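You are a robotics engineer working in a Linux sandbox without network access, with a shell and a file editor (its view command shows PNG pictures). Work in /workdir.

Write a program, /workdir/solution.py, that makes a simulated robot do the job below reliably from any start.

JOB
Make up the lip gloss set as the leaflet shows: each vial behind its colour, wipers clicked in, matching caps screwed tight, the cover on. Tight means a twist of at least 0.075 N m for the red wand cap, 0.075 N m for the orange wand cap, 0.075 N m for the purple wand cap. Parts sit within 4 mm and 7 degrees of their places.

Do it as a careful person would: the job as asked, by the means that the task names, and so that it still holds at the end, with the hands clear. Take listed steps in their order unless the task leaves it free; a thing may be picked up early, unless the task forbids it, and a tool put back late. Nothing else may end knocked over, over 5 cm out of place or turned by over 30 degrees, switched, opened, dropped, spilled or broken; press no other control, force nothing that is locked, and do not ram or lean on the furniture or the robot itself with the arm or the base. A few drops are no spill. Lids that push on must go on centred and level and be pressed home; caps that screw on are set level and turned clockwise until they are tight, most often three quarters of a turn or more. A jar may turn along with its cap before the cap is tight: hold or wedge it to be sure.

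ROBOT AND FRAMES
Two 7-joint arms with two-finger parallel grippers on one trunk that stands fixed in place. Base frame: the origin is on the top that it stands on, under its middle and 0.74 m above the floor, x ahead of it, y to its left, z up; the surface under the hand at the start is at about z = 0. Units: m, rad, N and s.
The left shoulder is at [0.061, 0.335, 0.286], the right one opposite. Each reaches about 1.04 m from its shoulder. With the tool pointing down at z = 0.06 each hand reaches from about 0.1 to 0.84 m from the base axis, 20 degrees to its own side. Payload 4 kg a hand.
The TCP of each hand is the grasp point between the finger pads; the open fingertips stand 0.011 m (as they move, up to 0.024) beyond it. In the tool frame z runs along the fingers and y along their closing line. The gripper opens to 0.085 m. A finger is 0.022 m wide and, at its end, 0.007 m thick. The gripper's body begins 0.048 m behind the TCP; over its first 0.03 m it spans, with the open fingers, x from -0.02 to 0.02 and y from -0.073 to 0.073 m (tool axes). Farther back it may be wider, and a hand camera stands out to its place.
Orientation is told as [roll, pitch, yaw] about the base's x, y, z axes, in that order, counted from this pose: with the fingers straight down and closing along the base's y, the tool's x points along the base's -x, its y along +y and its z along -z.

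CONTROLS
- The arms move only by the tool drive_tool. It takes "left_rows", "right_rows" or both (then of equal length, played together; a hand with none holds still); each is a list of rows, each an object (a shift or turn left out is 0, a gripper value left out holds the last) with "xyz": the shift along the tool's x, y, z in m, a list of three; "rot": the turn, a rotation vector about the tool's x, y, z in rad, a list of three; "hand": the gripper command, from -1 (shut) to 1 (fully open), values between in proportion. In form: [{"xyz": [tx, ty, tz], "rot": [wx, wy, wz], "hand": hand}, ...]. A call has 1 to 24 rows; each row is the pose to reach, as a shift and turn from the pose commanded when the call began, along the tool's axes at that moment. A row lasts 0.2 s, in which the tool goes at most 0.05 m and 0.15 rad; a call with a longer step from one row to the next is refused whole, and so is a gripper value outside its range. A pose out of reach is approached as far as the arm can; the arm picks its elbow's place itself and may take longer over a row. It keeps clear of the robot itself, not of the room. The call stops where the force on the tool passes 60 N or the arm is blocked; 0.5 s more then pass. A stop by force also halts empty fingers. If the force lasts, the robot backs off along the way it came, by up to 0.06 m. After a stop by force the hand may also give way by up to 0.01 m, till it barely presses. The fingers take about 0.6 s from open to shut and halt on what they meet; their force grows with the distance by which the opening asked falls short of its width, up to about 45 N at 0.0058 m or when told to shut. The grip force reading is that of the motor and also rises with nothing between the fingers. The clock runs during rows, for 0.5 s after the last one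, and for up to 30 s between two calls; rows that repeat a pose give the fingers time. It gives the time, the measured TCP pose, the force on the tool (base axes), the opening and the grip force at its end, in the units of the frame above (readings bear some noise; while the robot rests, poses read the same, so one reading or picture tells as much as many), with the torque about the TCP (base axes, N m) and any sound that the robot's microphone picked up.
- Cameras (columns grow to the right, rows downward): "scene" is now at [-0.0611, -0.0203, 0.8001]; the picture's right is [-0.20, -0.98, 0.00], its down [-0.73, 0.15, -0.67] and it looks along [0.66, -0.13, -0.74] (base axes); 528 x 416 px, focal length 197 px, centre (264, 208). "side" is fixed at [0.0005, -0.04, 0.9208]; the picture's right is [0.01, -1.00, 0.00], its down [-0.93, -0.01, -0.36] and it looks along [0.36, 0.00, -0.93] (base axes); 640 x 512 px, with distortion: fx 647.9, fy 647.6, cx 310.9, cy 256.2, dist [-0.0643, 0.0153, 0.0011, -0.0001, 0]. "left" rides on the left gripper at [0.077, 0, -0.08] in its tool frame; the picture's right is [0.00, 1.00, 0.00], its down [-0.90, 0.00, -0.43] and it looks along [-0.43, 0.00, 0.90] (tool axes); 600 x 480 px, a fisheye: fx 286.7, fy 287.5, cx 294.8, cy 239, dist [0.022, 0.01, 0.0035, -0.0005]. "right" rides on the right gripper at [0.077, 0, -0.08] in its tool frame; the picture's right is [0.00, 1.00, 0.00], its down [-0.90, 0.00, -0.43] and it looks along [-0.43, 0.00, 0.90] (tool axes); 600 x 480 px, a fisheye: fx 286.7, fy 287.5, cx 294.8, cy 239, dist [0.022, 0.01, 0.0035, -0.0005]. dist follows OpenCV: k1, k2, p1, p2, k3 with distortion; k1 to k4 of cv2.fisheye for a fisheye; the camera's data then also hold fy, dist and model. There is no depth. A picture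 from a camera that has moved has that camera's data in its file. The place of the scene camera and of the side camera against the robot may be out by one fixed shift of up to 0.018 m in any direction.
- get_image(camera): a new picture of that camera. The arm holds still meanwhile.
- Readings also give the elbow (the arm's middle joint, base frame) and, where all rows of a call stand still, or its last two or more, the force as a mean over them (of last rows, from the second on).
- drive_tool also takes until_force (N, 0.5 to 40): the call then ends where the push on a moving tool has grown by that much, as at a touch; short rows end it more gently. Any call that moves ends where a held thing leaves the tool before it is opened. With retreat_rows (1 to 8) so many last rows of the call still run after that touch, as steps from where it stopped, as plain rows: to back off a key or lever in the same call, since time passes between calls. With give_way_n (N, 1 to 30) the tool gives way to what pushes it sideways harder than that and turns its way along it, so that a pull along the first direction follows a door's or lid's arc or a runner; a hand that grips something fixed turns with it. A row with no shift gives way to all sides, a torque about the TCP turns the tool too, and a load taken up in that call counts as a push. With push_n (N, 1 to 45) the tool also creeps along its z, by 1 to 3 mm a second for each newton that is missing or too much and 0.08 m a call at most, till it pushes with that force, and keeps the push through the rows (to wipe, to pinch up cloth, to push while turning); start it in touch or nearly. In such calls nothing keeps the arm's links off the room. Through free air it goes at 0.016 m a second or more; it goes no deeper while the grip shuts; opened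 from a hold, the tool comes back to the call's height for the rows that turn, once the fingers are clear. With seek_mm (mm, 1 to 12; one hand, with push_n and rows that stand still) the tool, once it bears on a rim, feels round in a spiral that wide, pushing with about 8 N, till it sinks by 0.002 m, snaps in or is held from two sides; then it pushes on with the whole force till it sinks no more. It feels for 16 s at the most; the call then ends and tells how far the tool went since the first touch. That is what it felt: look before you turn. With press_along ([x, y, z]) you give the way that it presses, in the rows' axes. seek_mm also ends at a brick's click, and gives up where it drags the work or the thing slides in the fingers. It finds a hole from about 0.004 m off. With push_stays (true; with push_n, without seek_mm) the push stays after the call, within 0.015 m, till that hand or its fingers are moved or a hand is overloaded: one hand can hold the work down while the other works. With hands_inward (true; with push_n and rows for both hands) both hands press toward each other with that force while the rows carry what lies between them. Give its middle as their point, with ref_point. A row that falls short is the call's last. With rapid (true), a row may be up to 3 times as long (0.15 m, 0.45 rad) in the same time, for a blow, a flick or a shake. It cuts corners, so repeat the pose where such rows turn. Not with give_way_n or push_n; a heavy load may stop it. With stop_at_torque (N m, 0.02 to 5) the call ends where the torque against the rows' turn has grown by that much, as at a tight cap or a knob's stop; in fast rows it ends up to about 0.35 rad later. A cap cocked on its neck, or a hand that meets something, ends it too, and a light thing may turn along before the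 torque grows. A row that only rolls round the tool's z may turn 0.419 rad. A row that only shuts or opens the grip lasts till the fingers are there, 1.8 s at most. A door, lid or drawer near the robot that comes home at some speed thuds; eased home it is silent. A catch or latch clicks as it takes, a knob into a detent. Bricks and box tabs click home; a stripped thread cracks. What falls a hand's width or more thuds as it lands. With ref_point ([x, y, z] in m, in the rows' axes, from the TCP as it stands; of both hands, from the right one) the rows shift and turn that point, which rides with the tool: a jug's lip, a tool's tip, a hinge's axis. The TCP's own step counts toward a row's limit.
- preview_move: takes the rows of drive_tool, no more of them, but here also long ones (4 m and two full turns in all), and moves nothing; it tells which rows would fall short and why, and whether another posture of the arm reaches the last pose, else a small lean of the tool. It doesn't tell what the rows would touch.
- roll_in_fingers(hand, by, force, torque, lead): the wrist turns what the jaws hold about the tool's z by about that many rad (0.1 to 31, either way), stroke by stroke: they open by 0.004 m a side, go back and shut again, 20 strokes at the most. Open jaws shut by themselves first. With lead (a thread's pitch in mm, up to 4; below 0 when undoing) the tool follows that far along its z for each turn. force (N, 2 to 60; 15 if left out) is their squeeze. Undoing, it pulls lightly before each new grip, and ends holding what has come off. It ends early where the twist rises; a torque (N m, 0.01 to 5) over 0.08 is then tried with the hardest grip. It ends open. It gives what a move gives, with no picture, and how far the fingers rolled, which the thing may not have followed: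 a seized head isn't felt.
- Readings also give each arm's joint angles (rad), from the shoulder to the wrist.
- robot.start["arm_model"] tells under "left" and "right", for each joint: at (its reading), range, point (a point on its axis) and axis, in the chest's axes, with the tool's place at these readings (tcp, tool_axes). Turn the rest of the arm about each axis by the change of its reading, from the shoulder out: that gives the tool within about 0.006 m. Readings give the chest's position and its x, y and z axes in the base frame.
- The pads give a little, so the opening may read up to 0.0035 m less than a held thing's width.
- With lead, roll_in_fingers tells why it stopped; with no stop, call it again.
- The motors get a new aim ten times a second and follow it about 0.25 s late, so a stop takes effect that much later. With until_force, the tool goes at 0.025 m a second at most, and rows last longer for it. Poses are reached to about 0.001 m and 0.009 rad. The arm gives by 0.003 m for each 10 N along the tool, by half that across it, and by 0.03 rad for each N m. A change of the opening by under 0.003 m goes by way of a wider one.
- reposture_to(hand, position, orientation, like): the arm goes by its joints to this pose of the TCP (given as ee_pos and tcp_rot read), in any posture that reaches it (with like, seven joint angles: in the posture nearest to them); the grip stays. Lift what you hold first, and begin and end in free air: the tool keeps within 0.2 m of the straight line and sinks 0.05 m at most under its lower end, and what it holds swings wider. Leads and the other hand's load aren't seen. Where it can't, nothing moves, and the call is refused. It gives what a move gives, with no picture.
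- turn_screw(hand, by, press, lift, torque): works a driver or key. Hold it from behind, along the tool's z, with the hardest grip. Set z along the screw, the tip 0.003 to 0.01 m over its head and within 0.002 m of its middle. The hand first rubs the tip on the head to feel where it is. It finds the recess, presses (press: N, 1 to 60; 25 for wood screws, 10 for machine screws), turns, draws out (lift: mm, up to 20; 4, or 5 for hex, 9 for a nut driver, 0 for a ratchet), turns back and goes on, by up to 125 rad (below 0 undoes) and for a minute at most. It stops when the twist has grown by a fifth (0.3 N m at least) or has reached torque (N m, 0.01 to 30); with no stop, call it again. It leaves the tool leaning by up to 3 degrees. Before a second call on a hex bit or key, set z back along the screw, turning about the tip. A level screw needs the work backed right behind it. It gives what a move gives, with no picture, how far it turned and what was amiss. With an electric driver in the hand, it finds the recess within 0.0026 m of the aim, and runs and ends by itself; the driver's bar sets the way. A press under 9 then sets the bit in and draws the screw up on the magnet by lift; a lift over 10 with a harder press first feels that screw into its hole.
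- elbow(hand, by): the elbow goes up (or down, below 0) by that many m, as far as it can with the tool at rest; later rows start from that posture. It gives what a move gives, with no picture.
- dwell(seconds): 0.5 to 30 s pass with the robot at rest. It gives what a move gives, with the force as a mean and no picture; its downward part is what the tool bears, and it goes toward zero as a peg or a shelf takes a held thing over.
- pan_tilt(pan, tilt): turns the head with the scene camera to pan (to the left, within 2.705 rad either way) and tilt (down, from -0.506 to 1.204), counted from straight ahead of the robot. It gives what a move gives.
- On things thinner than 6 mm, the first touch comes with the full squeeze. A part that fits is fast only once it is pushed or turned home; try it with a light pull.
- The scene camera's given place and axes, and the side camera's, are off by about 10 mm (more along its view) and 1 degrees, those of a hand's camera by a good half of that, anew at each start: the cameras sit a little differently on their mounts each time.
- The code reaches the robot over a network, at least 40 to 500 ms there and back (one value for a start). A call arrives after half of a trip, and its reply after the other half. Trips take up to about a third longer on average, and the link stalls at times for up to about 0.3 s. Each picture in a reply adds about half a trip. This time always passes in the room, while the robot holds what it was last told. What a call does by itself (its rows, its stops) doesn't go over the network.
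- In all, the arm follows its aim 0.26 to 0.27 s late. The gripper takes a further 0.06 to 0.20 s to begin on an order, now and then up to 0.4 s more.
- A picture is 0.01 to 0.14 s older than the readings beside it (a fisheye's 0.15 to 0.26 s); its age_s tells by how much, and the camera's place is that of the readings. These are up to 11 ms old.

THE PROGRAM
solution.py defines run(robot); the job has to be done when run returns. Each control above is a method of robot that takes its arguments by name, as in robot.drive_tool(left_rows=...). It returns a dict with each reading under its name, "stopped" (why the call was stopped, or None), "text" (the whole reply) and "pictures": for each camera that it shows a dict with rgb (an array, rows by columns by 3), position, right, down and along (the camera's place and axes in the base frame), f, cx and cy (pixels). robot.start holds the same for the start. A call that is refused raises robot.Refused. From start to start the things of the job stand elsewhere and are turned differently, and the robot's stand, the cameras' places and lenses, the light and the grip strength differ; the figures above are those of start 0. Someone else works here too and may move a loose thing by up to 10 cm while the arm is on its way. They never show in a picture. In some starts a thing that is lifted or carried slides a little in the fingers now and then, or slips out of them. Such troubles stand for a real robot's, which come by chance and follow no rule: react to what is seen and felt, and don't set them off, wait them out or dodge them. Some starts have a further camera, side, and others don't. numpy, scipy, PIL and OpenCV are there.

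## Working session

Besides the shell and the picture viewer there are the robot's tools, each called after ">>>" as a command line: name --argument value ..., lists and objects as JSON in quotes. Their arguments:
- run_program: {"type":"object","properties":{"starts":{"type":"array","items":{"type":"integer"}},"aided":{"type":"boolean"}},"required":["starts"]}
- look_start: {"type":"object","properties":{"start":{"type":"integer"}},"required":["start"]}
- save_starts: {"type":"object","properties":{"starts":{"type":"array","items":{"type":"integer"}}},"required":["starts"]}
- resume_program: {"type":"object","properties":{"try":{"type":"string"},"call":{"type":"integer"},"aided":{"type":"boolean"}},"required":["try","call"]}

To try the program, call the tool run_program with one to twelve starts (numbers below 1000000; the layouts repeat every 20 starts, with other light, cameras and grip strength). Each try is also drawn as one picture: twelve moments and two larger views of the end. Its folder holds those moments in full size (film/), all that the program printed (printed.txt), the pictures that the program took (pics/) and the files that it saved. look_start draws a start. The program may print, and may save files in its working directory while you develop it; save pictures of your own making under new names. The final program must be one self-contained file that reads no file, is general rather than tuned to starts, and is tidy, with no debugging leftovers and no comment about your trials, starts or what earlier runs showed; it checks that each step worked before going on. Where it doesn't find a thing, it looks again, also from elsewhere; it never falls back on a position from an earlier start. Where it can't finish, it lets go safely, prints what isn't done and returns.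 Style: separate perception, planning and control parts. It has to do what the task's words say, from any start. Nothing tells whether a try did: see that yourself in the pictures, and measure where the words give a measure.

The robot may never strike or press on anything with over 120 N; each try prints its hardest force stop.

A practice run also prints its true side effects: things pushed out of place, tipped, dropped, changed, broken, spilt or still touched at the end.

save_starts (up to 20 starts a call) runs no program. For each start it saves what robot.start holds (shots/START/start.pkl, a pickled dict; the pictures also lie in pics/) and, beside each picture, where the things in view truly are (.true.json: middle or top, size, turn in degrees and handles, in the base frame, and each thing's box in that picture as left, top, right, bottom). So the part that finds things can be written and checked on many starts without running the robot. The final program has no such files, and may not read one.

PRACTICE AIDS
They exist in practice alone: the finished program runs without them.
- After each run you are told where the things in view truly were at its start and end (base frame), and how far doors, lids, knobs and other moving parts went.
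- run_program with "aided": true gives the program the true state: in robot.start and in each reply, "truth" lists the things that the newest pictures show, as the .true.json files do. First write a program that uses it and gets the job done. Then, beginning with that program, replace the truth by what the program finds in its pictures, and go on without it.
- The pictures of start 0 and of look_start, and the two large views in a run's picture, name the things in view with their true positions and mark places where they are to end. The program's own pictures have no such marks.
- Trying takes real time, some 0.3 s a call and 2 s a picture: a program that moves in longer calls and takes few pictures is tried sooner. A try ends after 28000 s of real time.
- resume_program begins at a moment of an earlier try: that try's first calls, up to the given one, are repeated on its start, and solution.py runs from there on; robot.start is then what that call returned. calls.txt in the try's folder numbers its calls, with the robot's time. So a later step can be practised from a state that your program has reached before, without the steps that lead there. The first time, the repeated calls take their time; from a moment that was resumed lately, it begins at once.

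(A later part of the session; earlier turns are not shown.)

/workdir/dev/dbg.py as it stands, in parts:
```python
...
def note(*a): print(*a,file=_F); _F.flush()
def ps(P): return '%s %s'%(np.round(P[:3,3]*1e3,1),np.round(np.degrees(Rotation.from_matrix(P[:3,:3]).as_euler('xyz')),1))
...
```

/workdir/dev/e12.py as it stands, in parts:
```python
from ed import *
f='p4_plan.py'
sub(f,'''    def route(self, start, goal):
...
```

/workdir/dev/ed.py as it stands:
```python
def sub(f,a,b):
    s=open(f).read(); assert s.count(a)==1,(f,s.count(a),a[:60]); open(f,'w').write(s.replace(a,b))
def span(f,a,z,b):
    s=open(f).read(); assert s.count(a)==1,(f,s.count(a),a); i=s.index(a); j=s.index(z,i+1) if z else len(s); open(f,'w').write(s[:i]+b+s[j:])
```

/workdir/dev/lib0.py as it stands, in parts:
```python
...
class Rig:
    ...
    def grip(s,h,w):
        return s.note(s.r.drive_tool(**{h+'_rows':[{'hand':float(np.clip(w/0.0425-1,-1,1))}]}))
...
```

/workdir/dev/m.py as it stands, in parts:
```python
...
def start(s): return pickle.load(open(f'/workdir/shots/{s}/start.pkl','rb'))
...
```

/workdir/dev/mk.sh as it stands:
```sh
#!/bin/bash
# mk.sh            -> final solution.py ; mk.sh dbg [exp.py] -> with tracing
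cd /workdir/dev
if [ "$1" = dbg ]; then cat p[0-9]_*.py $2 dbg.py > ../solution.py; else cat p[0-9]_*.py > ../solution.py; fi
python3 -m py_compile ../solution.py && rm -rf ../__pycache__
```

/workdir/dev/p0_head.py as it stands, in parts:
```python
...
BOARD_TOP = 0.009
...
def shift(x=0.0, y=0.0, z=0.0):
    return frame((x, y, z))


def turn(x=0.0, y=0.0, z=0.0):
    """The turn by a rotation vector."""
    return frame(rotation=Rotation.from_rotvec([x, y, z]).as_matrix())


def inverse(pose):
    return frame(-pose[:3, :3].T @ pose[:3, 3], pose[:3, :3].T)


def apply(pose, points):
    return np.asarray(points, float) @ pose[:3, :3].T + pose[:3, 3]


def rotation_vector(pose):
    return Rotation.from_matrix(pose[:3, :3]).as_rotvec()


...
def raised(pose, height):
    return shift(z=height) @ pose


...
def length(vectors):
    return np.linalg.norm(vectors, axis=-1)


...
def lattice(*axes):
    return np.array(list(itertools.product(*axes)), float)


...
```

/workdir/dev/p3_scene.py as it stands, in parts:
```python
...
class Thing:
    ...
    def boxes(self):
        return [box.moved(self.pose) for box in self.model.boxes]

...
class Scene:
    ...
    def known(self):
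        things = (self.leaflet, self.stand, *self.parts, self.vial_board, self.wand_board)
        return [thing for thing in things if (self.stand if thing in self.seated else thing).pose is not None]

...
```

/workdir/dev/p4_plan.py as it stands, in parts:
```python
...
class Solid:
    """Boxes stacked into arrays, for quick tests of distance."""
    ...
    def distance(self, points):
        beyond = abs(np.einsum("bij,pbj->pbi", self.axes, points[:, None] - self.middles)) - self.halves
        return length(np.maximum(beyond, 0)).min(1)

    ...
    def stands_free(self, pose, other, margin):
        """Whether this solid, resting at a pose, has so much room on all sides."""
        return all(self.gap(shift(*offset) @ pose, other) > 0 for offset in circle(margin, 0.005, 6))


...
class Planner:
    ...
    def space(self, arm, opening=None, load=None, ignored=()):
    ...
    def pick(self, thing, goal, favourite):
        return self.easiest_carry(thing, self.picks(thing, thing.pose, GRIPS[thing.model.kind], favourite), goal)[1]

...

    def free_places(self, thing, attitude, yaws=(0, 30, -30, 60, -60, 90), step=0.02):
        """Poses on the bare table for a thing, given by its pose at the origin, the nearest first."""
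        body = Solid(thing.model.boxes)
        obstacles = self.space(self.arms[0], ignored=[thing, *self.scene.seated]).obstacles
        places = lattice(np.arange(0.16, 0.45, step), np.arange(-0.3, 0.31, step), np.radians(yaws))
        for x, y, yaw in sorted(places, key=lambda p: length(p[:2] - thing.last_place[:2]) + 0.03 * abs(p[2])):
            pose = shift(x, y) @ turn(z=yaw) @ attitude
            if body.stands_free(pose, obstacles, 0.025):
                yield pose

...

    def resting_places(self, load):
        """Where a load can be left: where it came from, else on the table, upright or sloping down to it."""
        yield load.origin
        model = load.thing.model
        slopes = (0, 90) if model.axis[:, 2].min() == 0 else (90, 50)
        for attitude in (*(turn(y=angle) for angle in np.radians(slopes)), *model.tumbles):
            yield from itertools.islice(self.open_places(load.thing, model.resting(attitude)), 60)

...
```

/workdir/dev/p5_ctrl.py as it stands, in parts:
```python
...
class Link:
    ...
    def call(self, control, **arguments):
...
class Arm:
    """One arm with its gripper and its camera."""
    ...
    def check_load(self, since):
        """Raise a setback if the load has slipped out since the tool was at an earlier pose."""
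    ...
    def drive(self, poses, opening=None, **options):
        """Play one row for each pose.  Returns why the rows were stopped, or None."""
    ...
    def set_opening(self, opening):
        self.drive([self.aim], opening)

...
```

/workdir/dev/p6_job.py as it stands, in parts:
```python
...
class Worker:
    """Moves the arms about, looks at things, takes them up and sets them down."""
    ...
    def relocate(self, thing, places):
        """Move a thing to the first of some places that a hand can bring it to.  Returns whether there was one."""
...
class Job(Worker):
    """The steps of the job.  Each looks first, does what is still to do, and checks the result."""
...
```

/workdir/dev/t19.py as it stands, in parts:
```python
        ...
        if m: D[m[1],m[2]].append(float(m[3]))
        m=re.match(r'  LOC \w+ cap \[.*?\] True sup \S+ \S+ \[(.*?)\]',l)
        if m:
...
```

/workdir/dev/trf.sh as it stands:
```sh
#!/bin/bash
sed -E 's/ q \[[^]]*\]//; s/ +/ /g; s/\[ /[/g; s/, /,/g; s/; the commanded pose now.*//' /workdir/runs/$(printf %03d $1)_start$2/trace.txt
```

View /workdir/view/a.png

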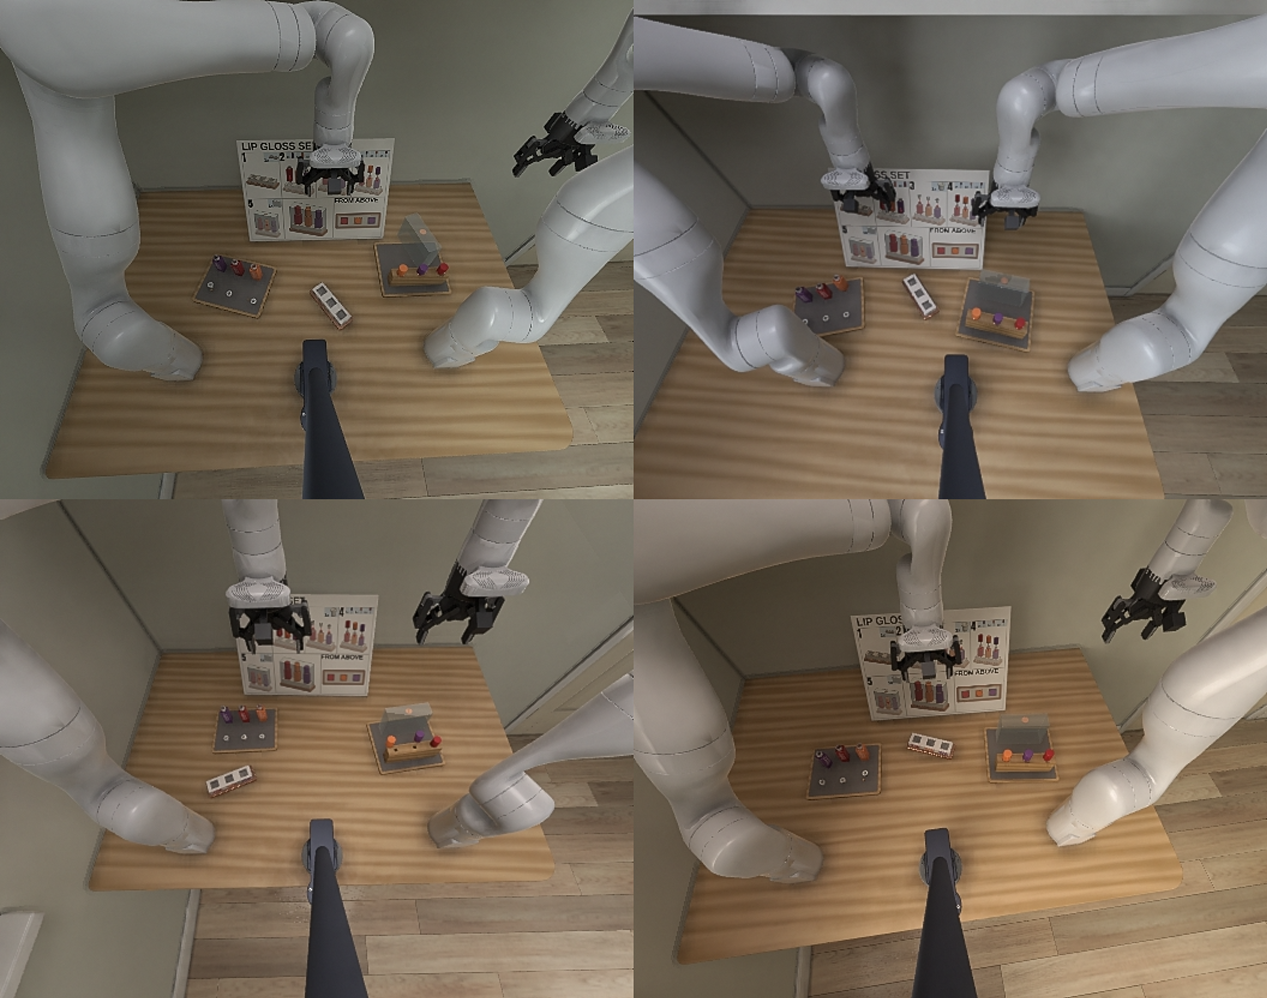

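```bash
cd /workdir/dev && cat > e13.py <<'E'
from ed import *
f='p4_plan.py'
span(f,'    def free_places','    def resting_places','''    def free_places(self, thing, attitude, yaws=(0, 30, -30, 60, -60, 90), step=0.02, boards=()):
        """Free poses on the table or on some boards for a thing, given by its pose at the origin; the nearest first."""
        body = Solid(thing.model.boxes)
        obstacles = self.space(self.arms[0], ignored=[thing, *self.scene.seated]).obstacles
        corners = np.concatenate([box.corners() for box in thing.model.boxes])
        places = lattice(np.arange(0.16, 0.45, step), np.arange(-0.3, 0.43, step), np.radians(yaws))
        for x, y, yaw in sorted(places, key=lambda p: length(p[:2] - thing.last_place[:2]) + 0.03 * abs(p[2])):
            pose = shift(x, y) @ turn(z=yaw) @ attitude
            if any(board.distance(apply(pose, corners) * (1, 1, 0)).max() < 0.001 for board in boards):
                pose = raised(pose, BOARD_TOP)
            if body.stands_free(pose, obstacles, 0.025):
                yield pose

    def open_places(self, thing, attitude):
        boards = [other.boxes[0] for other in self.scene.known() if other.model.kind == "board"]
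        return self.free_places(thing, attitude, range(-135, 181, 45), 0.04, boards)

''')
E
python3 e13.py
cat > xcover.py <<'E'

# ---- experiment: quick test of the cover's recovery; the cover is let fall several times ----
_DROP={'left':0,'rng':None}
def _maybe(self):
    return self.load and self.load.thing.model.kind=='cover' and _DROP['left'] and 'hover' in [f.name for f in _tb.extract_stack()]
def _fall(self):
    load=self.load; self.load=None; self.set_opening(self.opening+_DROP['rng'].uniform(.004,.012)); self.link.call('dwell',seconds=1.); self.set_opening(.03); self.load=load
    note('  DROPPED',load.thing.name,ps(self.pose@load.pose)); _DROP['left']=0
_rep=Arm.reposture
def _rep2(self,joints,tool=None):
    if _maybe(self):
        rng=_DROP['rng']; since=self.pose; load=self.load
        if rng.random()<.6: _rep(self,self.joints+(joints-self.joints)*rng.uniform(.05,.95))
        self.drive([self.aim@turn(x=rng.choice([-1,1])*rng.uniform(.1,.145))]*2); self.drive([self.aim@turn(x=np.sign(rotation_vector(inverse(since)@self.aim)[0])*rng.uniform(.0,.145))]*2)
        _fall(self); self.check_load(since)
    _rep(self,joints,tool)
Arm.reposture=_rep2
_steps=Job.steps
def _steps2(self):
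    _DROP['rng']=np.random.default_rng(int(self.link.robot.start['pictures']['left']['rgb'].sum()))
    for words,step in _steps(self):
        if 'wiper' in words or 'cap' in words:
            continue
        if 'cover' not in words:
            yield words,step; continue
        def arm_it(): _DROP['left']=1; _DROP.setdefault('home',self.scene.cover.pose); print('-- round'); self.planner.spurned.clear()
        def back(): self.relocate(self.scene.cover,[_DROP['home']])
        for k in range(4):
            yield 'arm',arm_it
            yield words,step
            if k<3: yield 'back',back
Job.steps=_steps2
SEARCH_SPOTS=SEARCH_SPOTS[(SEARCH_SPOTS[:,1]<.3)&(SEARCH_SPOTS[:,1]>-.45)&(SEARCH_SPOTS[:,0]<.55)]
ATTEMPTS=4
_pk0=Worker.take
def _take(self,thing,pick): note('  TAKE',thing.name,pick.arm.side,pick.grip.lean,pick.grip.offset,'%.1f'%pick.cost); return _pk0(self,thing,pick)
Worker.take=_take
E
./mk.sh dbg xcover.py; export OMP_NUM_THREADS=1; timeout 200 python3 t22.py 6 & timeout 200 python3 t8.py 2 3 4 14 17; wait
```

```text
2 sweep 15 moves 66s cal 26 123s cpu 1 
   RELOC 0 [209. 256.   0.] [  0.   0. -68.] -> [300.   0.   0.] [  0.   0. -68.] ('left', Grip(width=0.036, force=38, height=0.019, lean=25, shy=0, yaw=0.0, twist=0.0, aside=0.0, play=0.015, offset=0.0), np.float64(1.1)) cpu 0
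 vi:l19L0/1.1 vi:l21L0/1.0 vi:l20L0/0.9 wi:l21L0/1.3 wi:l22L0/1.3 wi:l23L0/1.4 ca:r16R20/1.5 ca:r16R0/1.0 ca:r16R0/1.3 co:r14R0/1.0 cpu 8
3 sweep 15 moves 67s cal 26 132s cpu 2 
   RELOC 0 [166. 360.   0.] [  0.   0. -73.] -> [240. 100.   0.] [  0.   0. -73.] ('left', Grip(width=0.061, force=38, height=0.028, lean=35, shy=-0.006, yaw=90, twist=0.0, aside=0.0, play=0.011, offset=0.0), np.float64(1.6)) cpu 0
 vi:l20L0/1.0 vi:l20L0/0.8 vi:l20L0/0.9 wi:l21L0/1.3 wi:l22L0/1.2 wi:l22L0/1.8 ca:r16R0/1.0 ca:r15R0/1.2 ca:r16R0/1.1 co:r13R0/1.1 cpu 9
4 sweep 15 moves 66s cal 33 151s cpu 3 
   RELOC 0 [112.  13.   0.] [ 0.  0. 78.] -> [300.  20.   0.] [ 0.  0. 78.] ('left', Grip(width=0.061, force=38, height=0.028, lean=35, shy=-0.006, yaw=90, twist=0.0, aside=0.0, play=0.011, offset=0.0), np.float64(2.0)) cpu 0
 vi:l20L0/1.0 vi:l20L0/0.9 vi:l20L0/0.8 wi:l23L20/2.2 wi:l20L20/2.2 wi:l20L0/1.6 ca:r17R20/1.5 ca:r15R0/1.1 ca:r16R0/1.0 co:r12R0/0.9 cpu 8
14 sweep 15 moves 66s cal 27 121s cpu 1 vi:l21L35/2.2 vi:l21L20/1.7 vi:l22L20/1.5 wi:l25L35/2.9 wi:l22R20/3.8 wi:r24R20/3.1 ca:r15R20/1.4 ca:r15R0/1.1 ca:r16R0/0.9 co:r12R0/0.8 cpu 11
17 sweep 15 moves 66s cal 27 122s cpu 1 vi:l21L20/1.1 vi:l22L35/1.8 vi:l20L20/1.2 wi:l21L20/2.1 wi:l22L20/2.8 wi:l22R20/3.3 ca:r16R20/1.4 ca:r16R0/0.9 ca:r18R20/1.5 co:r13R0/0.9 cpu 9
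6 SDlEl. LlDlEl. Lr!DlEl. DrElUr. SLrDlEl. 136s
[('.', 5)]
```

>>> run_program --starts '[0,1,5,6,7,9,10,13]' --aided true

```text
start 0: the program ran to its end; ended at 1856 s after 437 calls; force stops 0; side effects: none; picture: runs/021_start0/film.png
truly, at the start (base frame, m): gloss stand middle [0.431, 0.026, 0.015], turned 143.0 degrees; red gloss vial middle [0.429, 0.255, 0.044], turned -86.0 degrees; orange gloss vial middle [0.433, 0.2, 0.044], turned -86.0 degrees; purple gloss vial middle [0.425, 0.31, 0.044], turned -86.0 degrees; clear cover middle [0.409, -0.249, 0.058], turned -116.0 degrees; white wiper middle [0.344, 0.305, 0.017], turned 153.0 degrees; red wand cap middle [0.3, -0.257, 0.055], turned -116.0 degrees; white wiper middle [0.348, 0.245, 0.017], turned -131.0 degrees; orange wand cap middle [0.338, -0.135, 0.054], turned -26.0 degrees; white wiper middle [0.356, 0.206, 0.017], turned -143.0 degrees; purple wand cap middle [0.324, -0.207, 0.055], turned -116.0 degrees; gloss set leaflet middle [0.618, 0.02, 0.133], turned -90.0 degrees; wand board middle [0.364, -0.227, 0.032], turned -116.0 degrees; vial board middle [0.394, 0.252, 0.009], turned -86.0 degrees
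truly, at the end (base frame, m): gloss stand middle [0.431, 0.026, 0.015], turned 143.0 degrees; red gloss vial middle [0.465, 0.001, 0.048], turned -37.0 degrees; orange gloss vial middle [0.431, 0.026, 0.048], turned -127.0 degrees; purple gloss vial middle [0.397, 0.052, 0.048], turned -127.0 degrees; clear cover middle [0.16, -0.26, 0.049], turned -45.0 degrees; white wiper middle [0.344, 0.305, 0.017], turned 153.0 degrees; red wand cap middle [0.298, -0.256, 0.055], turned -116.0 degrees; white wiper middle [0.348, 0.245, 0.017], turned -131.0 degrees; orange wand cap middle [0.338, -0.135, 0.054], turned -26.0 degrees; white wiper middle [0.356, 0.206, 0.017], turned -143.0 degrees; purple wand cap middle [0.322, -0.207, 0.055], turned -116.0 degrees; vial board middle [0.394, 0.252, 0.009], turned -86.0 degrees; wand board middle [0.364, -0.227, 0.032], turned -116.0 degrees
-- round
Trying again: the cover slipped out of the fingers
-- round
Trying again: the cover slipped out of the fingers
Trying again: the cover is nowhere to be seen
Trying again: the cover is nowhere to be seen
Stopped, as the cover is nowhere to be seen.  Still to do: put the cover on; back; arm; put the cover on; back; arm; put the cover on.

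start 1: the program ran to its end; ended at 1984 s after 411 calls; force stops 0; side effects: none; picture: runs/021_start1/film.png
truly, at the start (base frame, m): gloss stand middle [0.34, 0.09, 0.015], turned 168.0 degrees; red gloss vial middle [0.349, 0.367, 0.044], turned -101.0 degrees; orange gloss vial middle [0.356, 0.319, 0.044], turned -74.0 degrees; purple gloss vial middle [0.359, 0.421, 0.044], turned -101.0 degrees; clear cover middle [0.363, -0.109, 0.058], turned -86.0 degrees; white wiper middle [0.288, 0.435, 0.017], turned -101.0 degrees; red wand cap middle [0.272, -0.171, 0.055], turned -86.0 degrees; white wiper middle [0.292, 0.39, 0.017], turned 151.0 degrees; orange wand cap middle [0.264, -0.061, 0.055], turned -86.0 degrees; white wiper middle [0.265, 0.337, 0.017], turned -111.0 degrees; purple wand cap middle [0.268, -0.116, 0.055], turned -86.0 degrees; gloss set leaflet middle [0.539, 0.09, 0.133], turned -90.0 degrees; vial board middle [0.315, 0.373, 0.009], turned -101.0 degrees; wand board middle [0.313, -0.113, 0.032], turned -86.0 degrees
truly, at the end (base frame, m): 
-- round
Trying again: the cover slipped out of the fingers
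Trying again: the cover is nowhere to be seen
Trying again: the cover is nowhere to be seen
Stopped, as the cover is nowhere to be seen.  Still to do: put the cover on; back; arm; put the cover on; back; arm; put the cover on; back; arm; put the cover on.

start 5: the program ran to its end; ended at 1785 s after 384 calls; force stops 0; side effects: none; picture: runs/021_start5/film.png
truly, at the start (base frame, m): gloss stand middle [0.296, 0.172, 0.015], turned 150.0 degrees; red gloss vial middle [0.381, 0.376, 0.044], turned -75.0 degrees; orange gloss vial middle [0.394, 0.323, 0.044], turned -75.0 degrees; purple gloss vial middle [0.367, 0.43, 0.044], turned -75.0 degrees; clear cover middle [0.449, -0.144, 0.058], turned -100.0 degrees; white wiper middle [0.283, 0.401, 0.017], turned 32.0 degrees; red wand cap middle [0.346, -0.182, 0.055], turned -100.0 degrees; white wiper middle [0.31, 0.358, 0.017], turned -75.0 degrees; orange wand cap middle [0.364, -0.074, 0.055], turned -100.0 degrees; white wiper middle [0.324, 0.305, 0.017], turned -75.0 degrees; purple wand cap middle [0.355, -0.128, 0.055], turned -100.0 degrees; gloss set leaflet middle [0.618, 0.12, 0.133], turned -90.0 degrees; wand board middle [0.399, -0.135, 0.032], turned -100.0 degrees; vial board middle [0.347, 0.368, 0.009], turned -75.0 degrees
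truly, at the end (base frame, m): gloss stand middle [0.296, 0.173, 0.015], turned 150.0 degrees; red gloss vial middle [0.332, 0.151, 0.048], turned -30.0 degrees; orange gloss vial middle [0.297, 0.173, 0.048], turned -120.0 degrees; purple gloss vial middle [0.26, 0.193, 0.048], turned -120.0 degrees; clear cover middle [0.439, 0.06, 0.049], turned 45.0 degrees; white wiper middle [0.283, 0.401, 0.017], turned 32.0 degrees; red wand cap middle [0.346, -0.182, 0.055], turned -100.0 degrees; white wiper middle [0.31, 0.358, 0.017], turned -75.0 degrees; orange wand cap middle [0.364, -0.074, 0.055], turned -100.0 degrees; white wiper middle [0.324, 0.305, 0.017], turned -75.0 degrees; purple wand cap middle [0.355, -0.128, 0.055], turned -100.0 degrees; vial board middle [0.347, 0.368, 0.009], turned -75.0 degrees; wand board middle [0.399, -0.135, 0.032], turned -100.0 degrees; gloss set leaflet middle [0.609, 0.135, 0.133], turned -92.0 degrees
-- round
Trying again: the cover slipped out of the fingers
Trying again: the cover is nowhere to be seen
Trying again: the cover could not be measured
Stopped, as the cover could not be measured.  Still to do: put the cover on; back; arm; put the cover on; back; arm; put the cover on; back; arm; put the cover on.

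start 6: the program ran to its end; ended at 2016 s after 456 calls; force stops 0; side effects: none; picture: runs/021_start6/film.png
truly, at the start (base frame, m): gloss stand middle [0.188, -0.051, 0.015], turned 35.0 degrees; red gloss vial middle [0.299, 0.208, 0.044], turned -107.0 degrees; orange gloss vial middle [0.282, 0.155, 0.044], turned -107.0 degrees; purple gloss vial middle [0.315, 0.261, 0.044], turned -107.0 degrees; clear cover middle [0.357, -0.316, 0.058], turned -161.0 degrees; white wiper middle [0.257, 0.285, 0.017], turned 58.0 degrees; red wand cap middle [0.252, -0.353, 0.055], turned -90.0 degrees; white wiper middle [0.229, 0.229, 0.017], turned -107.0 degrees; orange wand cap middle [0.252, -0.243, 0.055], turned -90.0 degrees; white wiper middle [0.203, 0.161, 0.017], turned 68.0 degrees; purple wand cap middle [0.252, -0.298, 0.055], turned -90.0 degrees; gloss set leaflet middle [0.501, -0.023, 0.133], turned -91.0 degrees; wand board middle [0.297, -0.298, 0.032], turned -90.0 degrees; vial board middle [0.265, 0.218, 0.009], turned -107.0 degrees
truly, at the end (base frame, m): gloss stand middle [0.188, -0.051, 0.015], turned 35.0 degrees; red gloss vial middle [0.154, -0.075, 0.048], turned -55.0 degrees; orange gloss vial middle [0.188, -0.05, 0.048], turned 125.0 degrees; purple gloss vial middle [0.222, -0.027, 0.048], turned 125.0 degrees; clear cover middle [0.28, 0.419, 0.049], turned -90.0 degrees; white wiper middle [0.257, 0.285, 0.017], turned 58.0 degrees; red wand cap middle [0.252, -0.353, 0.055], turned -90.0 degrees; white wiper middle [0.229, 0.229, 0.017], turned -107.0 degrees; orange wand cap middle [0.252, -0.243, 0.055], turned -90.0 degrees; white wiper middle [0.203, 0.161, 0.017], turned 68.0 degrees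; purple wand cap middle [0.252, -0.298, 0.055], turned -90.0 degrees; wand board middle [0.297, -0.298, 0.032], turned -90.0 degrees; vial board middle [0.265, 0.218, 0.009], turned -107.0 degrees
-- round
Trying again: the cover slipped out of the fingers
Trying again: the cover is nowhere to be seen
Trying again: the cover is nowhere to be seen
Stopped, as the cover could not be measured.  Still to do: put the cover on; back; arm; put the cover on; back; arm; put the cover on; back; arm; put the cover on.

start 7: the program ran to its end; ended at 1713 s after 347 calls; force stops 0; side effects: none; picture: runs/021_start7/film.png
truly, at the start (base frame, m): gloss stand middle [0.257, 0.11, 0.015], turned 0.0 degrees; red gloss vial middle [0.368, 0.344, 0.044], turned -105.0 degrees; orange gloss vial middle [0.339, 0.31, 0.044], turned 89.0 degrees; purple gloss vial middle [0.37, 0.401, 0.044], turned 177.0 degrees; clear cover middle [0.383, -0.182, 0.058], turned -107.0 degrees; white wiper middle [0.317, 0.408, 0.017], turned 101.0 degrees; red wand cap middle [0.276, -0.205, 0.055], turned -107.0 degrees; white wiper middle [0.297, 0.363, 0.017], turned -105.0 degrees; orange wand cap middle [0.309, -0.101, 0.055], turned -107.0 degrees; white wiper middle [0.284, 0.326, 0.017], turned 119.0 degrees; purple wand cap middle [0.314, -0.144, 0.054], turned -58.0 degrees; wand board middle [0.335, -0.167, 0.032], turned -107.0 degrees; gloss set leaflet middle [0.568, 0.12, 0.133], turned -90.0 degrees; vial board middle [0.334, 0.353, 0.009], turned -105.0 degrees
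truly, at the end (base frame, m): gloss stand middle [0.257, 0.11, 0.015], turned 0.0 degrees; red gloss vial middle [0.215, 0.109, 0.048], turned 90.0 degrees; orange gloss vial middle [0.257, 0.11, 0.048], turned 90.0 degrees; purple gloss vial middle [0.299, 0.11, 0.048], turned -179.0 degrees; clear cover middle [0.345, -0.169, 0.061], turned -107.0 degrees; white wiper middle [0.317, 0.408, 0.017], turned 101.0 degrees; red wand cap middle [0.274, -0.205, 0.055], turned -108.0 degrees; white wiper middle [0.297, 0.363, 0.017], turned -105.0 degrees; orange wand cap middle [0.307, -0.1, 0.055], turned -108.0 degrees; white wiper middle [0.363, 0.37, 0.017], turned 125.0 degrees; purple wand cap middle [0.312, -0.142, 0.066], turned -77.0 degrees; vial board middle [0.334, 0.353, 0.009], turned -105.0 degrees; wand board middle [0.335, -0.167, 0.032], turned -107.0 degrees; gloss set leaflet middle [0.568, 0.12, 0.133], turned -90.0 degrees
-- round
Trying again: the cover slipped out of the fingers
Trying again: the cover is nowhere to be seen
Trying again: the cover could not be measured
Stopped, as the cover could not be measured.  Still to do: put the cover on; back; arm; put the cover on; back; arm; put the cover on; back; arm; put the cover on.

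start 9: the program ran to its end; ended at 1552 s after 375 calls; force stops 0; side effects: none; picture: runs/021_start9/film.png
truly, at the start (base frame, m): gloss stand middle [0.256, 0.008, 0.015], turned -180.0 degrees; red gloss vial middle [0.369, 0.327, 0.044], turned -108.0 degrees; orange gloss vial middle [0.352, 0.274, 0.044], turned -108.0 degrees; purple gloss vial middle [0.385, 0.379, 0.044], turned -108.0 degrees; clear cover middle [0.357, -0.154, 0.058], turned -95.0 degrees; white wiper middle [0.316, 0.401, 0.017], turned -108.0 degrees; red wand cap middle [0.258, -0.201, 0.055], turned -95.0 degrees; white wiper middle [0.286, 0.366, 0.017], turned -142.0 degrees; orange wand cap middle [0.267, -0.091, 0.055], turned -95.0 degrees; white wiper middle [0.282, 0.297, 0.017], turned -108.0 degrees; purple wand cap middle [0.262, -0.146, 0.055], turned -95.0 degrees; wand board middle [0.307, -0.15, 0.032], turned -95.0 degrees; gloss set leaflet middle [0.564, 0.053, 0.133], turned -90.0 degrees; vial board middle [0.335, 0.337, 0.009], turned -108.0 degrees
truly, at the end (base frame, m): gloss stand middle [0.256, 0.008, 0.015], turned -180.0 degrees; red gloss vial middle [0.298, 0.008, 0.048], turned 91.0 degrees; orange gloss vial middle [0.255, 0.008, 0.048], turned -90.0 degrees; purple gloss vial middle [0.214, 0.007, 0.048], turned -90.0 degrees; clear cover middle [0.274, 0.14, 0.049], turned -89.0 degrees; white wiper middle [0.316, 0.402, 0.017], turned -108.0 degrees; red wand cap middle [0.258, -0.201, 0.055], turned -95.0 degrees; white wiper middle [0.286, 0.366, 0.017], turned -142.0 degrees; orange wand cap middle [0.265, -0.093, 0.055], turned -90.0 degrees; white wiper middle [0.282, 0.297, 0.017], turned -108.0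 degrees; purple wand cap middle [0.262, -0.146, 0.055], turned -95.0 degrees; vial board middle [0.335, 0.338, 0.009], turned -108.0 degrees; wand board middle [0.307, -0.15, 0.032], turned -95.0 degrees
-- round
Trying again: the cover slipped out of the fingers
Trying again: the cover could not be measured
Trying again: the cover could not be measured
Stopped, as the cover could not be measured.  Still to do: put the cover on; back; arm; put the cover on; back; arm; put the cover on; back; arm; put the cover on.

start 10: the program ran to its end; ended at 1679 s after 353 calls; force stops 0; side effects: none; picture: runs/021_start10/film.png
truly, at the start (base frame, m): gloss stand middle [0.339, -0.011, 0.015], turned -113.0 degrees; red gloss vial middle [0.33, 0.235, 0.044], turned -93.0 degrees; orange gloss vial middle [0.327, 0.18, 0.044], turned -93.0 degrees; purple gloss vial middle [0.317, 0.286, 0.044], turned -33.0 degrees; clear cover middle [0.334, -0.271, 0.058], turned -97.0 degrees; white wiper middle [0.26, 0.294, 0.017], turned -93.0 degrees; red wand cap middle [0.233, -0.315, 0.055], turned -97.0 degrees; white wiper middle [0.257, 0.239, 0.017], turned -93.0 degrees; orange wand cap middle [0.246, -0.206, 0.055], turned -97.0 degrees; white wiper middle [0.27, 0.178, 0.017], turned 136.0 degrees; purple wand cap middle [0.239, -0.261, 0.055], turned -97.0 degrees; gloss set leaflet middle [0.543, -0.051, 0.133], turned -92.0 degrees; wand board middle [0.284, -0.266, 0.032], turned -97.0 degrees; vial board middle [0.295, 0.237, 0.009], turned -93.0 degrees
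truly, at the end (base frame, m): gloss stand middle [0.339, -0.011, 0.015], turned -113.0 degrees; red gloss vial middle [0.355, 0.028, 0.048], turned -23.0 degrees; orange gloss vial middle [0.339, -0.011, 0.048], turned 157.0 degrees; purple gloss vial middle [0.323, -0.05, 0.048], turned -113.0 degrees; clear cover middle [0.45, -0.099, 0.075], turned -45.0 degrees; white wiper middle [0.26, 0.294, 0.017], turned -93.0 degrees; red wand cap middle [0.233, -0.315, 0.055], turned -97.0 degrees; white wiper middle [0.257, 0.239, 0.017], turned -93.0 degrees; orange wand cap middle [0.246, -0.206, 0.055], turned -97.0 degrees; white wiper middle [0.27, 0.178, 0.017], turned 136.0 degrees; purple wand cap middle [0.239, -0.261, 0.055], turned -97.0 degrees; wand board middle [0.284, -0.266, 0.032], turned -97.0 degrees; vial board middle [0.295, 0.237, 0.009], turned -93.0 degrees; gloss set leaflet middle [0.549, -0.05, 0.133], turned -91.0 degrees
-- round
Trying again: the cover slipped out of the fingers
Trying again: the cover could not be measured
Trying again: the cover is nowhere to be seen
Stopped, as the cover could not be measured.  Still to do: put the cover on; back; arm; put the cover on; back; arm; put the cover on; back; arm; put the cover on.

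start 13: the program ran to its end; ended at 1376 s after 326 calls; force stops 0; side effects: none; picture: runs/021_start13/film.png
truly, at the start (base frame, m): gloss stand middle [0.292, 0.043, 0.015], turned -46.0 degrees; red gloss vial middle [0.389, 0.291, 0.044], turned -92.0 degrees; orange gloss vial middle [0.387, 0.236, 0.044], turned -92.0 degrees; purple gloss vial middle [0.402, 0.364, 0.044], turned 97.0 degrees; clear cover middle [0.372, -0.252, 0.058], turned -69.0 degrees; white wiper middle [0.309, 0.36, 0.017], turned -109.0 degrees; red wand cap middle [0.304, -0.338, 0.055], turned -69.0 degrees; white wiper middle [0.316, 0.294, 0.017], turned -92.0 degrees; orange wand cap middle [0.264, -0.235, 0.055], turned -69.0 degrees; white wiper middle [0.314, 0.239, 0.017], turned -92.0 degrees; purple wand cap middle [0.284, -0.286, 0.055], turned -69.0 degrees; wand board middle [0.326, -0.27, 0.032], turned -69.0 degrees; gloss set leaflet middle [0.568, 0.02, 0.133], turned -90.0 degrees; vial board middle [0.354, 0.292, 0.009], turned -92.0 degrees
truly, at the end (base frame, m): 
-- round
Trying again: the cover slipped out of the fingers
Trying again: reposture_to was refused: it found no way there; nothing moved
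Trying again: the cover is nowhere to be seen
Stopped, as the cover is nowhere to be seen.  Still to do: put the cover on; back; arm; put the cover on; back; arm; put the cover on; back; arm; put the cover on.
```

```bash
cd /workdir/dev; for s in 0 1 5 6 7 9 10 13; do echo "== $s"; ./trf.sh 21 $s | sed -n '/DROPPED/,$p' | grep -E "DROPPED|TAKE|LOC cover|SETBACK|CONF cover|shove>set_op" | sed -E 's/ [0-9.]+s / /; s/LOC cover//; s/True sup//' | awk '/False none/{n++; if(n>1) next} !/False none/{n=0} {print}' | head -15 | cut -c1-130; done
```

```text
== 0
 DROPPED cover [388.5 -238.8 140.1] [15.1 -0. 64.4]
 SETBACK the cover slipped out of the fingers
  [44,43]  0.91 [376. -255.9 9.8] [-0. -0. 63.8] ERR [-0. 0.1 0.8] yaw -116.0 tilt 0
  [45,46]  0.89 [375.9 -256.4 9.7] [-0. -0. 64.] ERR [-0.1 -0.4 0.7] yaw -116.0 tilt 0
 TAKE cover right 0.0 0.0 1.2
 CONF cover  0.91/355 [376. -256.2 9.6] [-0. -0. 64.] ERR [-0. -0.2 0.6] yaw -116.0 tilt 0
  [49,50]  0.81 [431.2 26.1 12.3] [0. 0. 142.8] ERR [-0.8 0.1 0.3] yaw -37.0 tilt 0
 TAKE cover right 0.0 0.0 1.7
 CONF cover  0.83/355 [431.3 26.2 12.5] [0. -0. 142.7] ERR [-0.7 0.2 0.5] yaw -37.0 tilt 0
  [52,53]  0.91 [409.3 -249.1 9.7] [-0. -0. 64.4] ERR [0.3 -0.1 0.7] yaw -116.0 tilt 0
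 TAKE cover right 0.0 0.0 1.0
 CONF cover  0.92/355 [409.3 -249.1 9.8] [-0. -0. 64.3] ERR [0.3 -0.1 0.8] yaw -116.0 tilt 0
 DROPPED cover [420.4 -255.4 138.3] [-8.6 -0. 64. ]
 SETBACK the cover slipped out of the fingers
  [56,55]  0.82 [469.1 -278.7 19.8] [88.5 0. 73.1] ERR [0.9 0.1 0. ] yaw -107.0 tilt 90
== 1
 DROPPED cover [339.2 -110.7 141.8] [-16. 0.5 -86.1]
 SETBACK the cover slipped out of the fingers
  [44,43]  0.56 [292.6 -96.1 18.6] [-89.7 -0. -86.3] ERR [-55.5 -61.9 -12.2] yaw -87.0 tilt 102
  [45,46,47]  0.64 [348.9 -33.8 40.1] [-101.3 -1. -87.2] ERR [-0.1 -0.6 -0.5] yaw -87.0 tilt 102
  [48,49,50]  0.74 [348.3 -33.7 39.2] [-100.8 -0.1 -87.2] ERR [-0.6 -0.3 -1. ] yaw -87.0 tilt 102
 TAKE cover right 122 0.064 1.4
 CONF cover  0.69/191 [348.3 -33.6 39.4] [-101. -0.1 -87.2] ERR [-0.6 -0.3 -1. ] yaw -87.0 tilt 102
  [52,53,54] False none 11.4s
  [58,57,55,56]  0.74 [393.7 -81.6 21.3] [87.7 7. -86.7] ERR [103.8 -264.7 -25.7] yaw -135.0 tilt 179
  [59,60,61] False none 9.7s
  [71,70,69,65,55]  0.52 [450.9 -70.2 6.7] [1.6 2.1 -88.2] ERR [208.7 -252.1 6.7] yaw -135.0 tilt 179
  [72,73] False none 7.5s
  [69,75,74,70,65]  0.56 [210.2 -436.3 19.8] [83.5 -0. -0.1] ERR [-30.9 -665. -23.6] yaw -135.0 tilt 179
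  [76,77,78] False none 8.7s
 SETBACK the cover is nowhere to be seen
== 5
 DROPPED cover [464.4 -146.3 138.1] [-9.7 0.1 80.8]
 SETBACK the cover slipped out of the fingers
  [44,43]  0.77 [535. -167.2 23.8] [89.9 -3.6 108.7] ERR [-0.5 0.5 0.9] yaw -71.0 tilt 90
  [45,46,47]  0.84 [535.3 -167.4 21.3] [88.9 -2. 108.4] ERR [-0.2 0. -0.7] yaw -71.0 tilt 90
 TAKE cover right 135 -0.064 2.5
 CONF cover  0.87/204 [535.3 -167.5 21.1] [88.6 -1.5 108.4] ERR [-0.2 -0.1 -0.7] yaw -71.0 tilt 90
  [49,50,51] False none 11.2s
  [61,60,53,54,55]  0.62 [397.1 -43. 29.9] [-95.1 0.4 170.8] ERR [-49.7 -151.1 -23.4] yaw 45.0 tilt 180
  [62,63,64] False none 8.2s
  [57,67,66,52,58]  0.59 [512.8 8.9 4.6] [-0. -0. 87.6] ERR [73.8 -51.1 4.6] yaw 45.0 tilt 180
  [68,69] False none 8.1s
  [72,73,58,71,56]  0.51 [355.4 -121.9 11.5] [2.7 -5.2 90.6] ERR [-81.2 -186.3 11.3] yaw 45.0 tilt 180
  [74,75,76] False none 9.8s
  [80,81,77,83,78]  0.53 [134. -557.9 10.5] [0. -0. -179.9] ERR [-305. -617.9 10.5] yaw 45.0 tilt 180
  [84,85] False none 9.2s
== 6
 DROPPED cover [351.4 -253.1 139.2] [-10.5 0.1 22.9]
 SETBACK the cover slipped out of the fingers
  [44,43]  0.98 [369.3 -288.3 30.5] [91.8 6.1 22.4] ERR [-0.2 -0.7 -1.1] yaw -158.0 tilt 93
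  [45,46,47]  0.95 [369.4 -287.7 31.3] [92.5 6.2 22.2] ERR [-0.3 -0.1 -0.8] yaw -158.0 tilt 93
#156 t=415 fit_cover>fetch>shove>set_opening R [363.9 -274.3 150. ] [-0.004,-0.002,-1.192] F [-0.3,-0.2,-0.3] T [0.02,-0.02,0.0] w
  [48,49,50]  0.84 [381.2 -313.2 29.4] [91.9 4.8 26.3] ERR [-0.2 -0.2 -1.2] yaw -154.0 tilt 92
#167 t=462 fit_cover>fetch>shove>set_opening R [335.8 -312.6 150.6] [-0.002,0.0,-0.592] F [-0.3,-0.8,-0.5] T [-0.01,-0.01,-0.01] w
  [51,52,53]  0.92 [391.8 -327.4 28.3] [92.1 3.8 31.3] ERR [0.1 -0.3 -1.4] yaw -149.0 tilt 92
#178 t=511 fit_cover>fetch>shove>set_opening R [384.2 -314.8 150.6] [0.004,-0.002,-1.027] F [0.1,-0.1,-0.4] T [-0.01,0.02,0.01] w 
  [54,55,56]  0.93 [406.2 -348.5 28.1] [92.4 3.4 32.5] ERR [-0.6 0.2 -1. ] yaw -147.0 tilt 92
#189 t=542 fit_cover>fetch>shove>set_opening R [398. -335.5 150.5] [0.0,-0.003,-1.005] F [-0.4,1.2,-0.1] T [0.03,0.01,0.0] w 0.4 3
  [57,58,59]  0.96 [419.9 -371.9 29.6] [95.7 0. 32.2] ERR [-0.1 -0.1 -1.3] yaw -148.0 tilt 96
 TAKE cover right 110 0.064 2.2
 CONF cover  0.67/118 [419.9 -371.9 30. ] [95.9 0. 32.2] ERR [-0.1 -0.2 -1. ] yaw -148.0 tilt 96
  [61,62,63]  0.89 [366.7 380. 19.9] [89.6 0.7 -175.5] ERR [0.8 -0.1 -0.7] yaw 5.0 tilt 90
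== 7
 DROPPED cover [369.9 -177.2 138.3] [8.7 -0.1 73. ]
 SETBACK the cover slipped out of the fingers
  [44,43] False none 6.9s
  [50,49,46,48,44]  0.57 [257.5 -529. 45. ] [-106. 0.8 -0.5] ERR [-87.3 -312.9 -29.6] yaw -107.0 tilt 34
  [51,52,53] False none 9.4s
  [66,65,62,64,61]  0.61 [344.1 -63.9 34.3] [82.1 0.2 -17.4] ERR [-15.4 58.7 -19.9] yaw -107.0 tilt 34
  [67,68,69] False none 9.8s
 SETBACK the cover is nowhere to be seen
  [72,73]  0.53 [321.2 -164.5 1. ] [0. -0. -104.6] ERR [-23.8 4.5 -11. ] yaw -107.0 tilt 34
  [74,75] False none 7.8s
  [79,73,76,72,78]  0.54 [199.4 154.3 29.2] [-100.7 3.3 -90.2] ERR [-97.5 323.7 -40.9] yaw -107.0 tilt 34
  [80,81,82] False none 10.3s
  [77,84,76,73,78]  0.51 [294. -298.5 10.4] [-0. -0. -93.5] ERR [-51. -129.5 -1.6] yaw -107.0 tilt 34
  [85,86] False none 7.3s
  [88,76,72,73,87]  0.59 [308.3 -200. 27.4] [-89.1 3.3 -107.7] ERR [10. -45.9 -32.8] yaw -107.0 tilt 34
== 9
 DROPPED cover [297. -32.6 139.1] [11.8 -0.3 32.6]
 SETBACK the cover slipped out of the fingers
  [44,43] False none 7.0s
  [46,44,45,43]  0.79 [370.5 210.5 27.9] [-93.6 -2.2 134.8] ERR [-0.3 1.1 -1.1] yaw 135.0 tilt 94
  [47,48,49]  0.87 [371. 209.4 28.4] [-93. -1.7 134.7] ERR [0.2 0. -0.1] yaw 135.0 tilt 94
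 TAKE cover left 135 0.064 4.4
 CONF cover  0.95/260 [370.8 209.5 28.2] [-92.8 -2. 134.7] ERR [0. 0.2 -0.2] yaw 135.0 tilt 94
  [51,52,53] False none 10.6s
  [55,54]  0.60 [387.7 -146.1 11.1] [90. 3.2 -94.7] ERR [64.8 -282.2 -37.9] yaw -89.0 tilt 180
  [56,57,58]  0.54 [270.8 -167.4 12.6] [-0. 0. -96.] ERR [-3.2 -307.4 12.6] yaw -89.0 tilt 180
  [59,60] False none 9.4s
  [69,67,68,54,55]  0.54 [329.8 -126.8 15. ] [84.7 1.3 -93.9] ERR [7.1 -263.6 -29.5] yaw -89.0 tilt 180
  [70,71,72]  0.56 [465.4 -58.2 32. ] [-94.4 -2.7 179.9] ERR [191.1 -247. -20.7] yaw -89.0 tilt 180
  [73,74,75] False none 9.2s
  [79,78,77,61,55]  0.57 [477.2 -93.9 5.4] [-5.3 -0.5 90. ] ERR [198.7 -234.3 5.2] yaw -89.0 tilt 180
== 10
 DROPPED cover [385.7 -155.6 144.4] [-13.6 0. 75. ]
 SETBACK the cover slipped out of the fingers
  [44,43] False none 6.5s
  [45,44,43]  0.50 [244.8 -254.3 7.3] [-0. 0. 69.6] ERR [-205.2 -146.3 -20.7] yaw -64.0 tilt 62
  [46,47] False none 7.7s
  [50,43,49,44,45]  0.51 [344.3 -72.6 11.7] [0. -0. 89.2] ERR [-105.7 35.4 -16.3] yaw -64.0 tilt 62
  [51,52]  0.65 [367.6 -253.6 21. ] [-90.9 4.3 83.7] ERR [-131.1 -140.3 -56.8] yaw -64.0 tilt 62
  [53,54,55] False none 10.3s
  [56,59,58,45,57]  0.63 [260.2 -237.4 21.3] [86.1 -4.8 84.7] ERR [-141.2 -134.1 -52.4] yaw -64.0 tilt 62
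  [60,61,62] False none 11.1s
  [67,57,66,58,59]  0.50 [327.1 -19.9 8.5] [-5.1 -3.3 78.3] ERR [-127.7 86.2 -19.8] yaw -64.0 tilt 62
  [68,69,70] False none 8.5s
  [73,77,75,74,66]  0.55 [313.9 75. 39.2] [-86.6 10. 87.5] ERR [-185. 185.7 -35. ] yaw -64.0 tilt 62
  [78,79,80] False none 10.0s
 SETBACK the cover could not be measured
== 13
 DROPPED cover [389.2 -200.8 141. ] [10.2 0.2 -40. ]
 SETBACK the cover slipped out of the fingers
  [44,43]  0.87 [352.1 -161.2 32.1] [-96.6 -0.5 -68.9] ERR [-0.4 0.2 -0.6] yaw -69.0 tilt 97
  [45,46,47]  0.88 [352.6 -161.7 31.4] [-96.2 -0.6 -69. ] ERR [0.1 -0.3 -0.9] yaw -69.0 tilt 97
 TAKE cover left 122 -0.064 2.3
 CONF cover  0.60/162 [352.6 -161.8 31.7] [-96.3 -0.5 -69. ] ERR [0.1 -0.4 -0.7] yaw -69.0 tilt 97
 SETBACK reposture_to was refused: it found no way there; nothing moved
  [49,50,51]  0.74 [358.1 -156.6 30.3] [-95.7 -0.2 -70.6] ERR [0.1 -0.4 -1.5] yaw -71.0 tilt 97
 TAKE cover left 122 0.064 3.2
 CONF cover  0.90/262 [357.9 -156.1 30.8] [-95.9 -0.4 -70.6] ERR [-0.1 0. -1.2] yaw -71.0 tilt 97
  [53,54,55] False none 11.0s
  [58,56,57]  0.60 [381.4 -217.6 34.7] [88.6 -5.2 -69.6] ERR [94.4 -174.5 -13.1] yaw -45.0 tilt 179
  [59,60,61] False none 11.2s
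  [68,67,62,58,66]  0.70 [241.1 -59.5 98.2] [177.2 0. -44.9] ERR [-1.6 -1.2 0.3] yaw -45.0 tilt 179
  [69,70,71] False none 9.9s
```

```bash
cd /workdir/dev && wc -l p[0-9]_*.py && ls && ls ../runs | tail -5
```

```text
   245 p0_head.py
   323 p1_see.py
   378 p2_find.py
   165 p3_scene.py
   564 p4_plan.py
   218 p5_ctrl.py
   433 p6_job.py
  2326 total
a5.py
bak16
bak17
bak19
bak20
col.py
dbg.py
dv.py
e1.py
e10.py
e11.py
e12.py
e13.py
e2.py
e3.py
e4.py
e5.py
e6.py
e7.py
e8.py
e9.py
ed.py
eh.py
eh5.py
g2.py
g3.py
g4.py
geo.py
lib0.py
m.py
mk.sh
mt.pkl
mv.py
o1.txt
old
p0_head.py
p1_see.py
p2_find.py
p3_scene.py
p4_plan.py
p5_ctrl.py
p6_job.py
sm.sh
swivel.py
t1.py
t10.py
t11.py
t12.py
t13.py
t14.py
t15.py
t16.py
t17.py
t18.py
t19.py
t2.py
t20.py
t21.py
t22.py
t23.py
t3.py
t4.py
t5.py
t6.py
t7.py
t8.py
t9.py
tq.sh
tr.sh
trf.sh
v1.py
v2.py
v3.py
v4.py
v5.py
xcover.py
xdrop.py
021_start13
021_start5
021_start6
021_start7
021_start9
```

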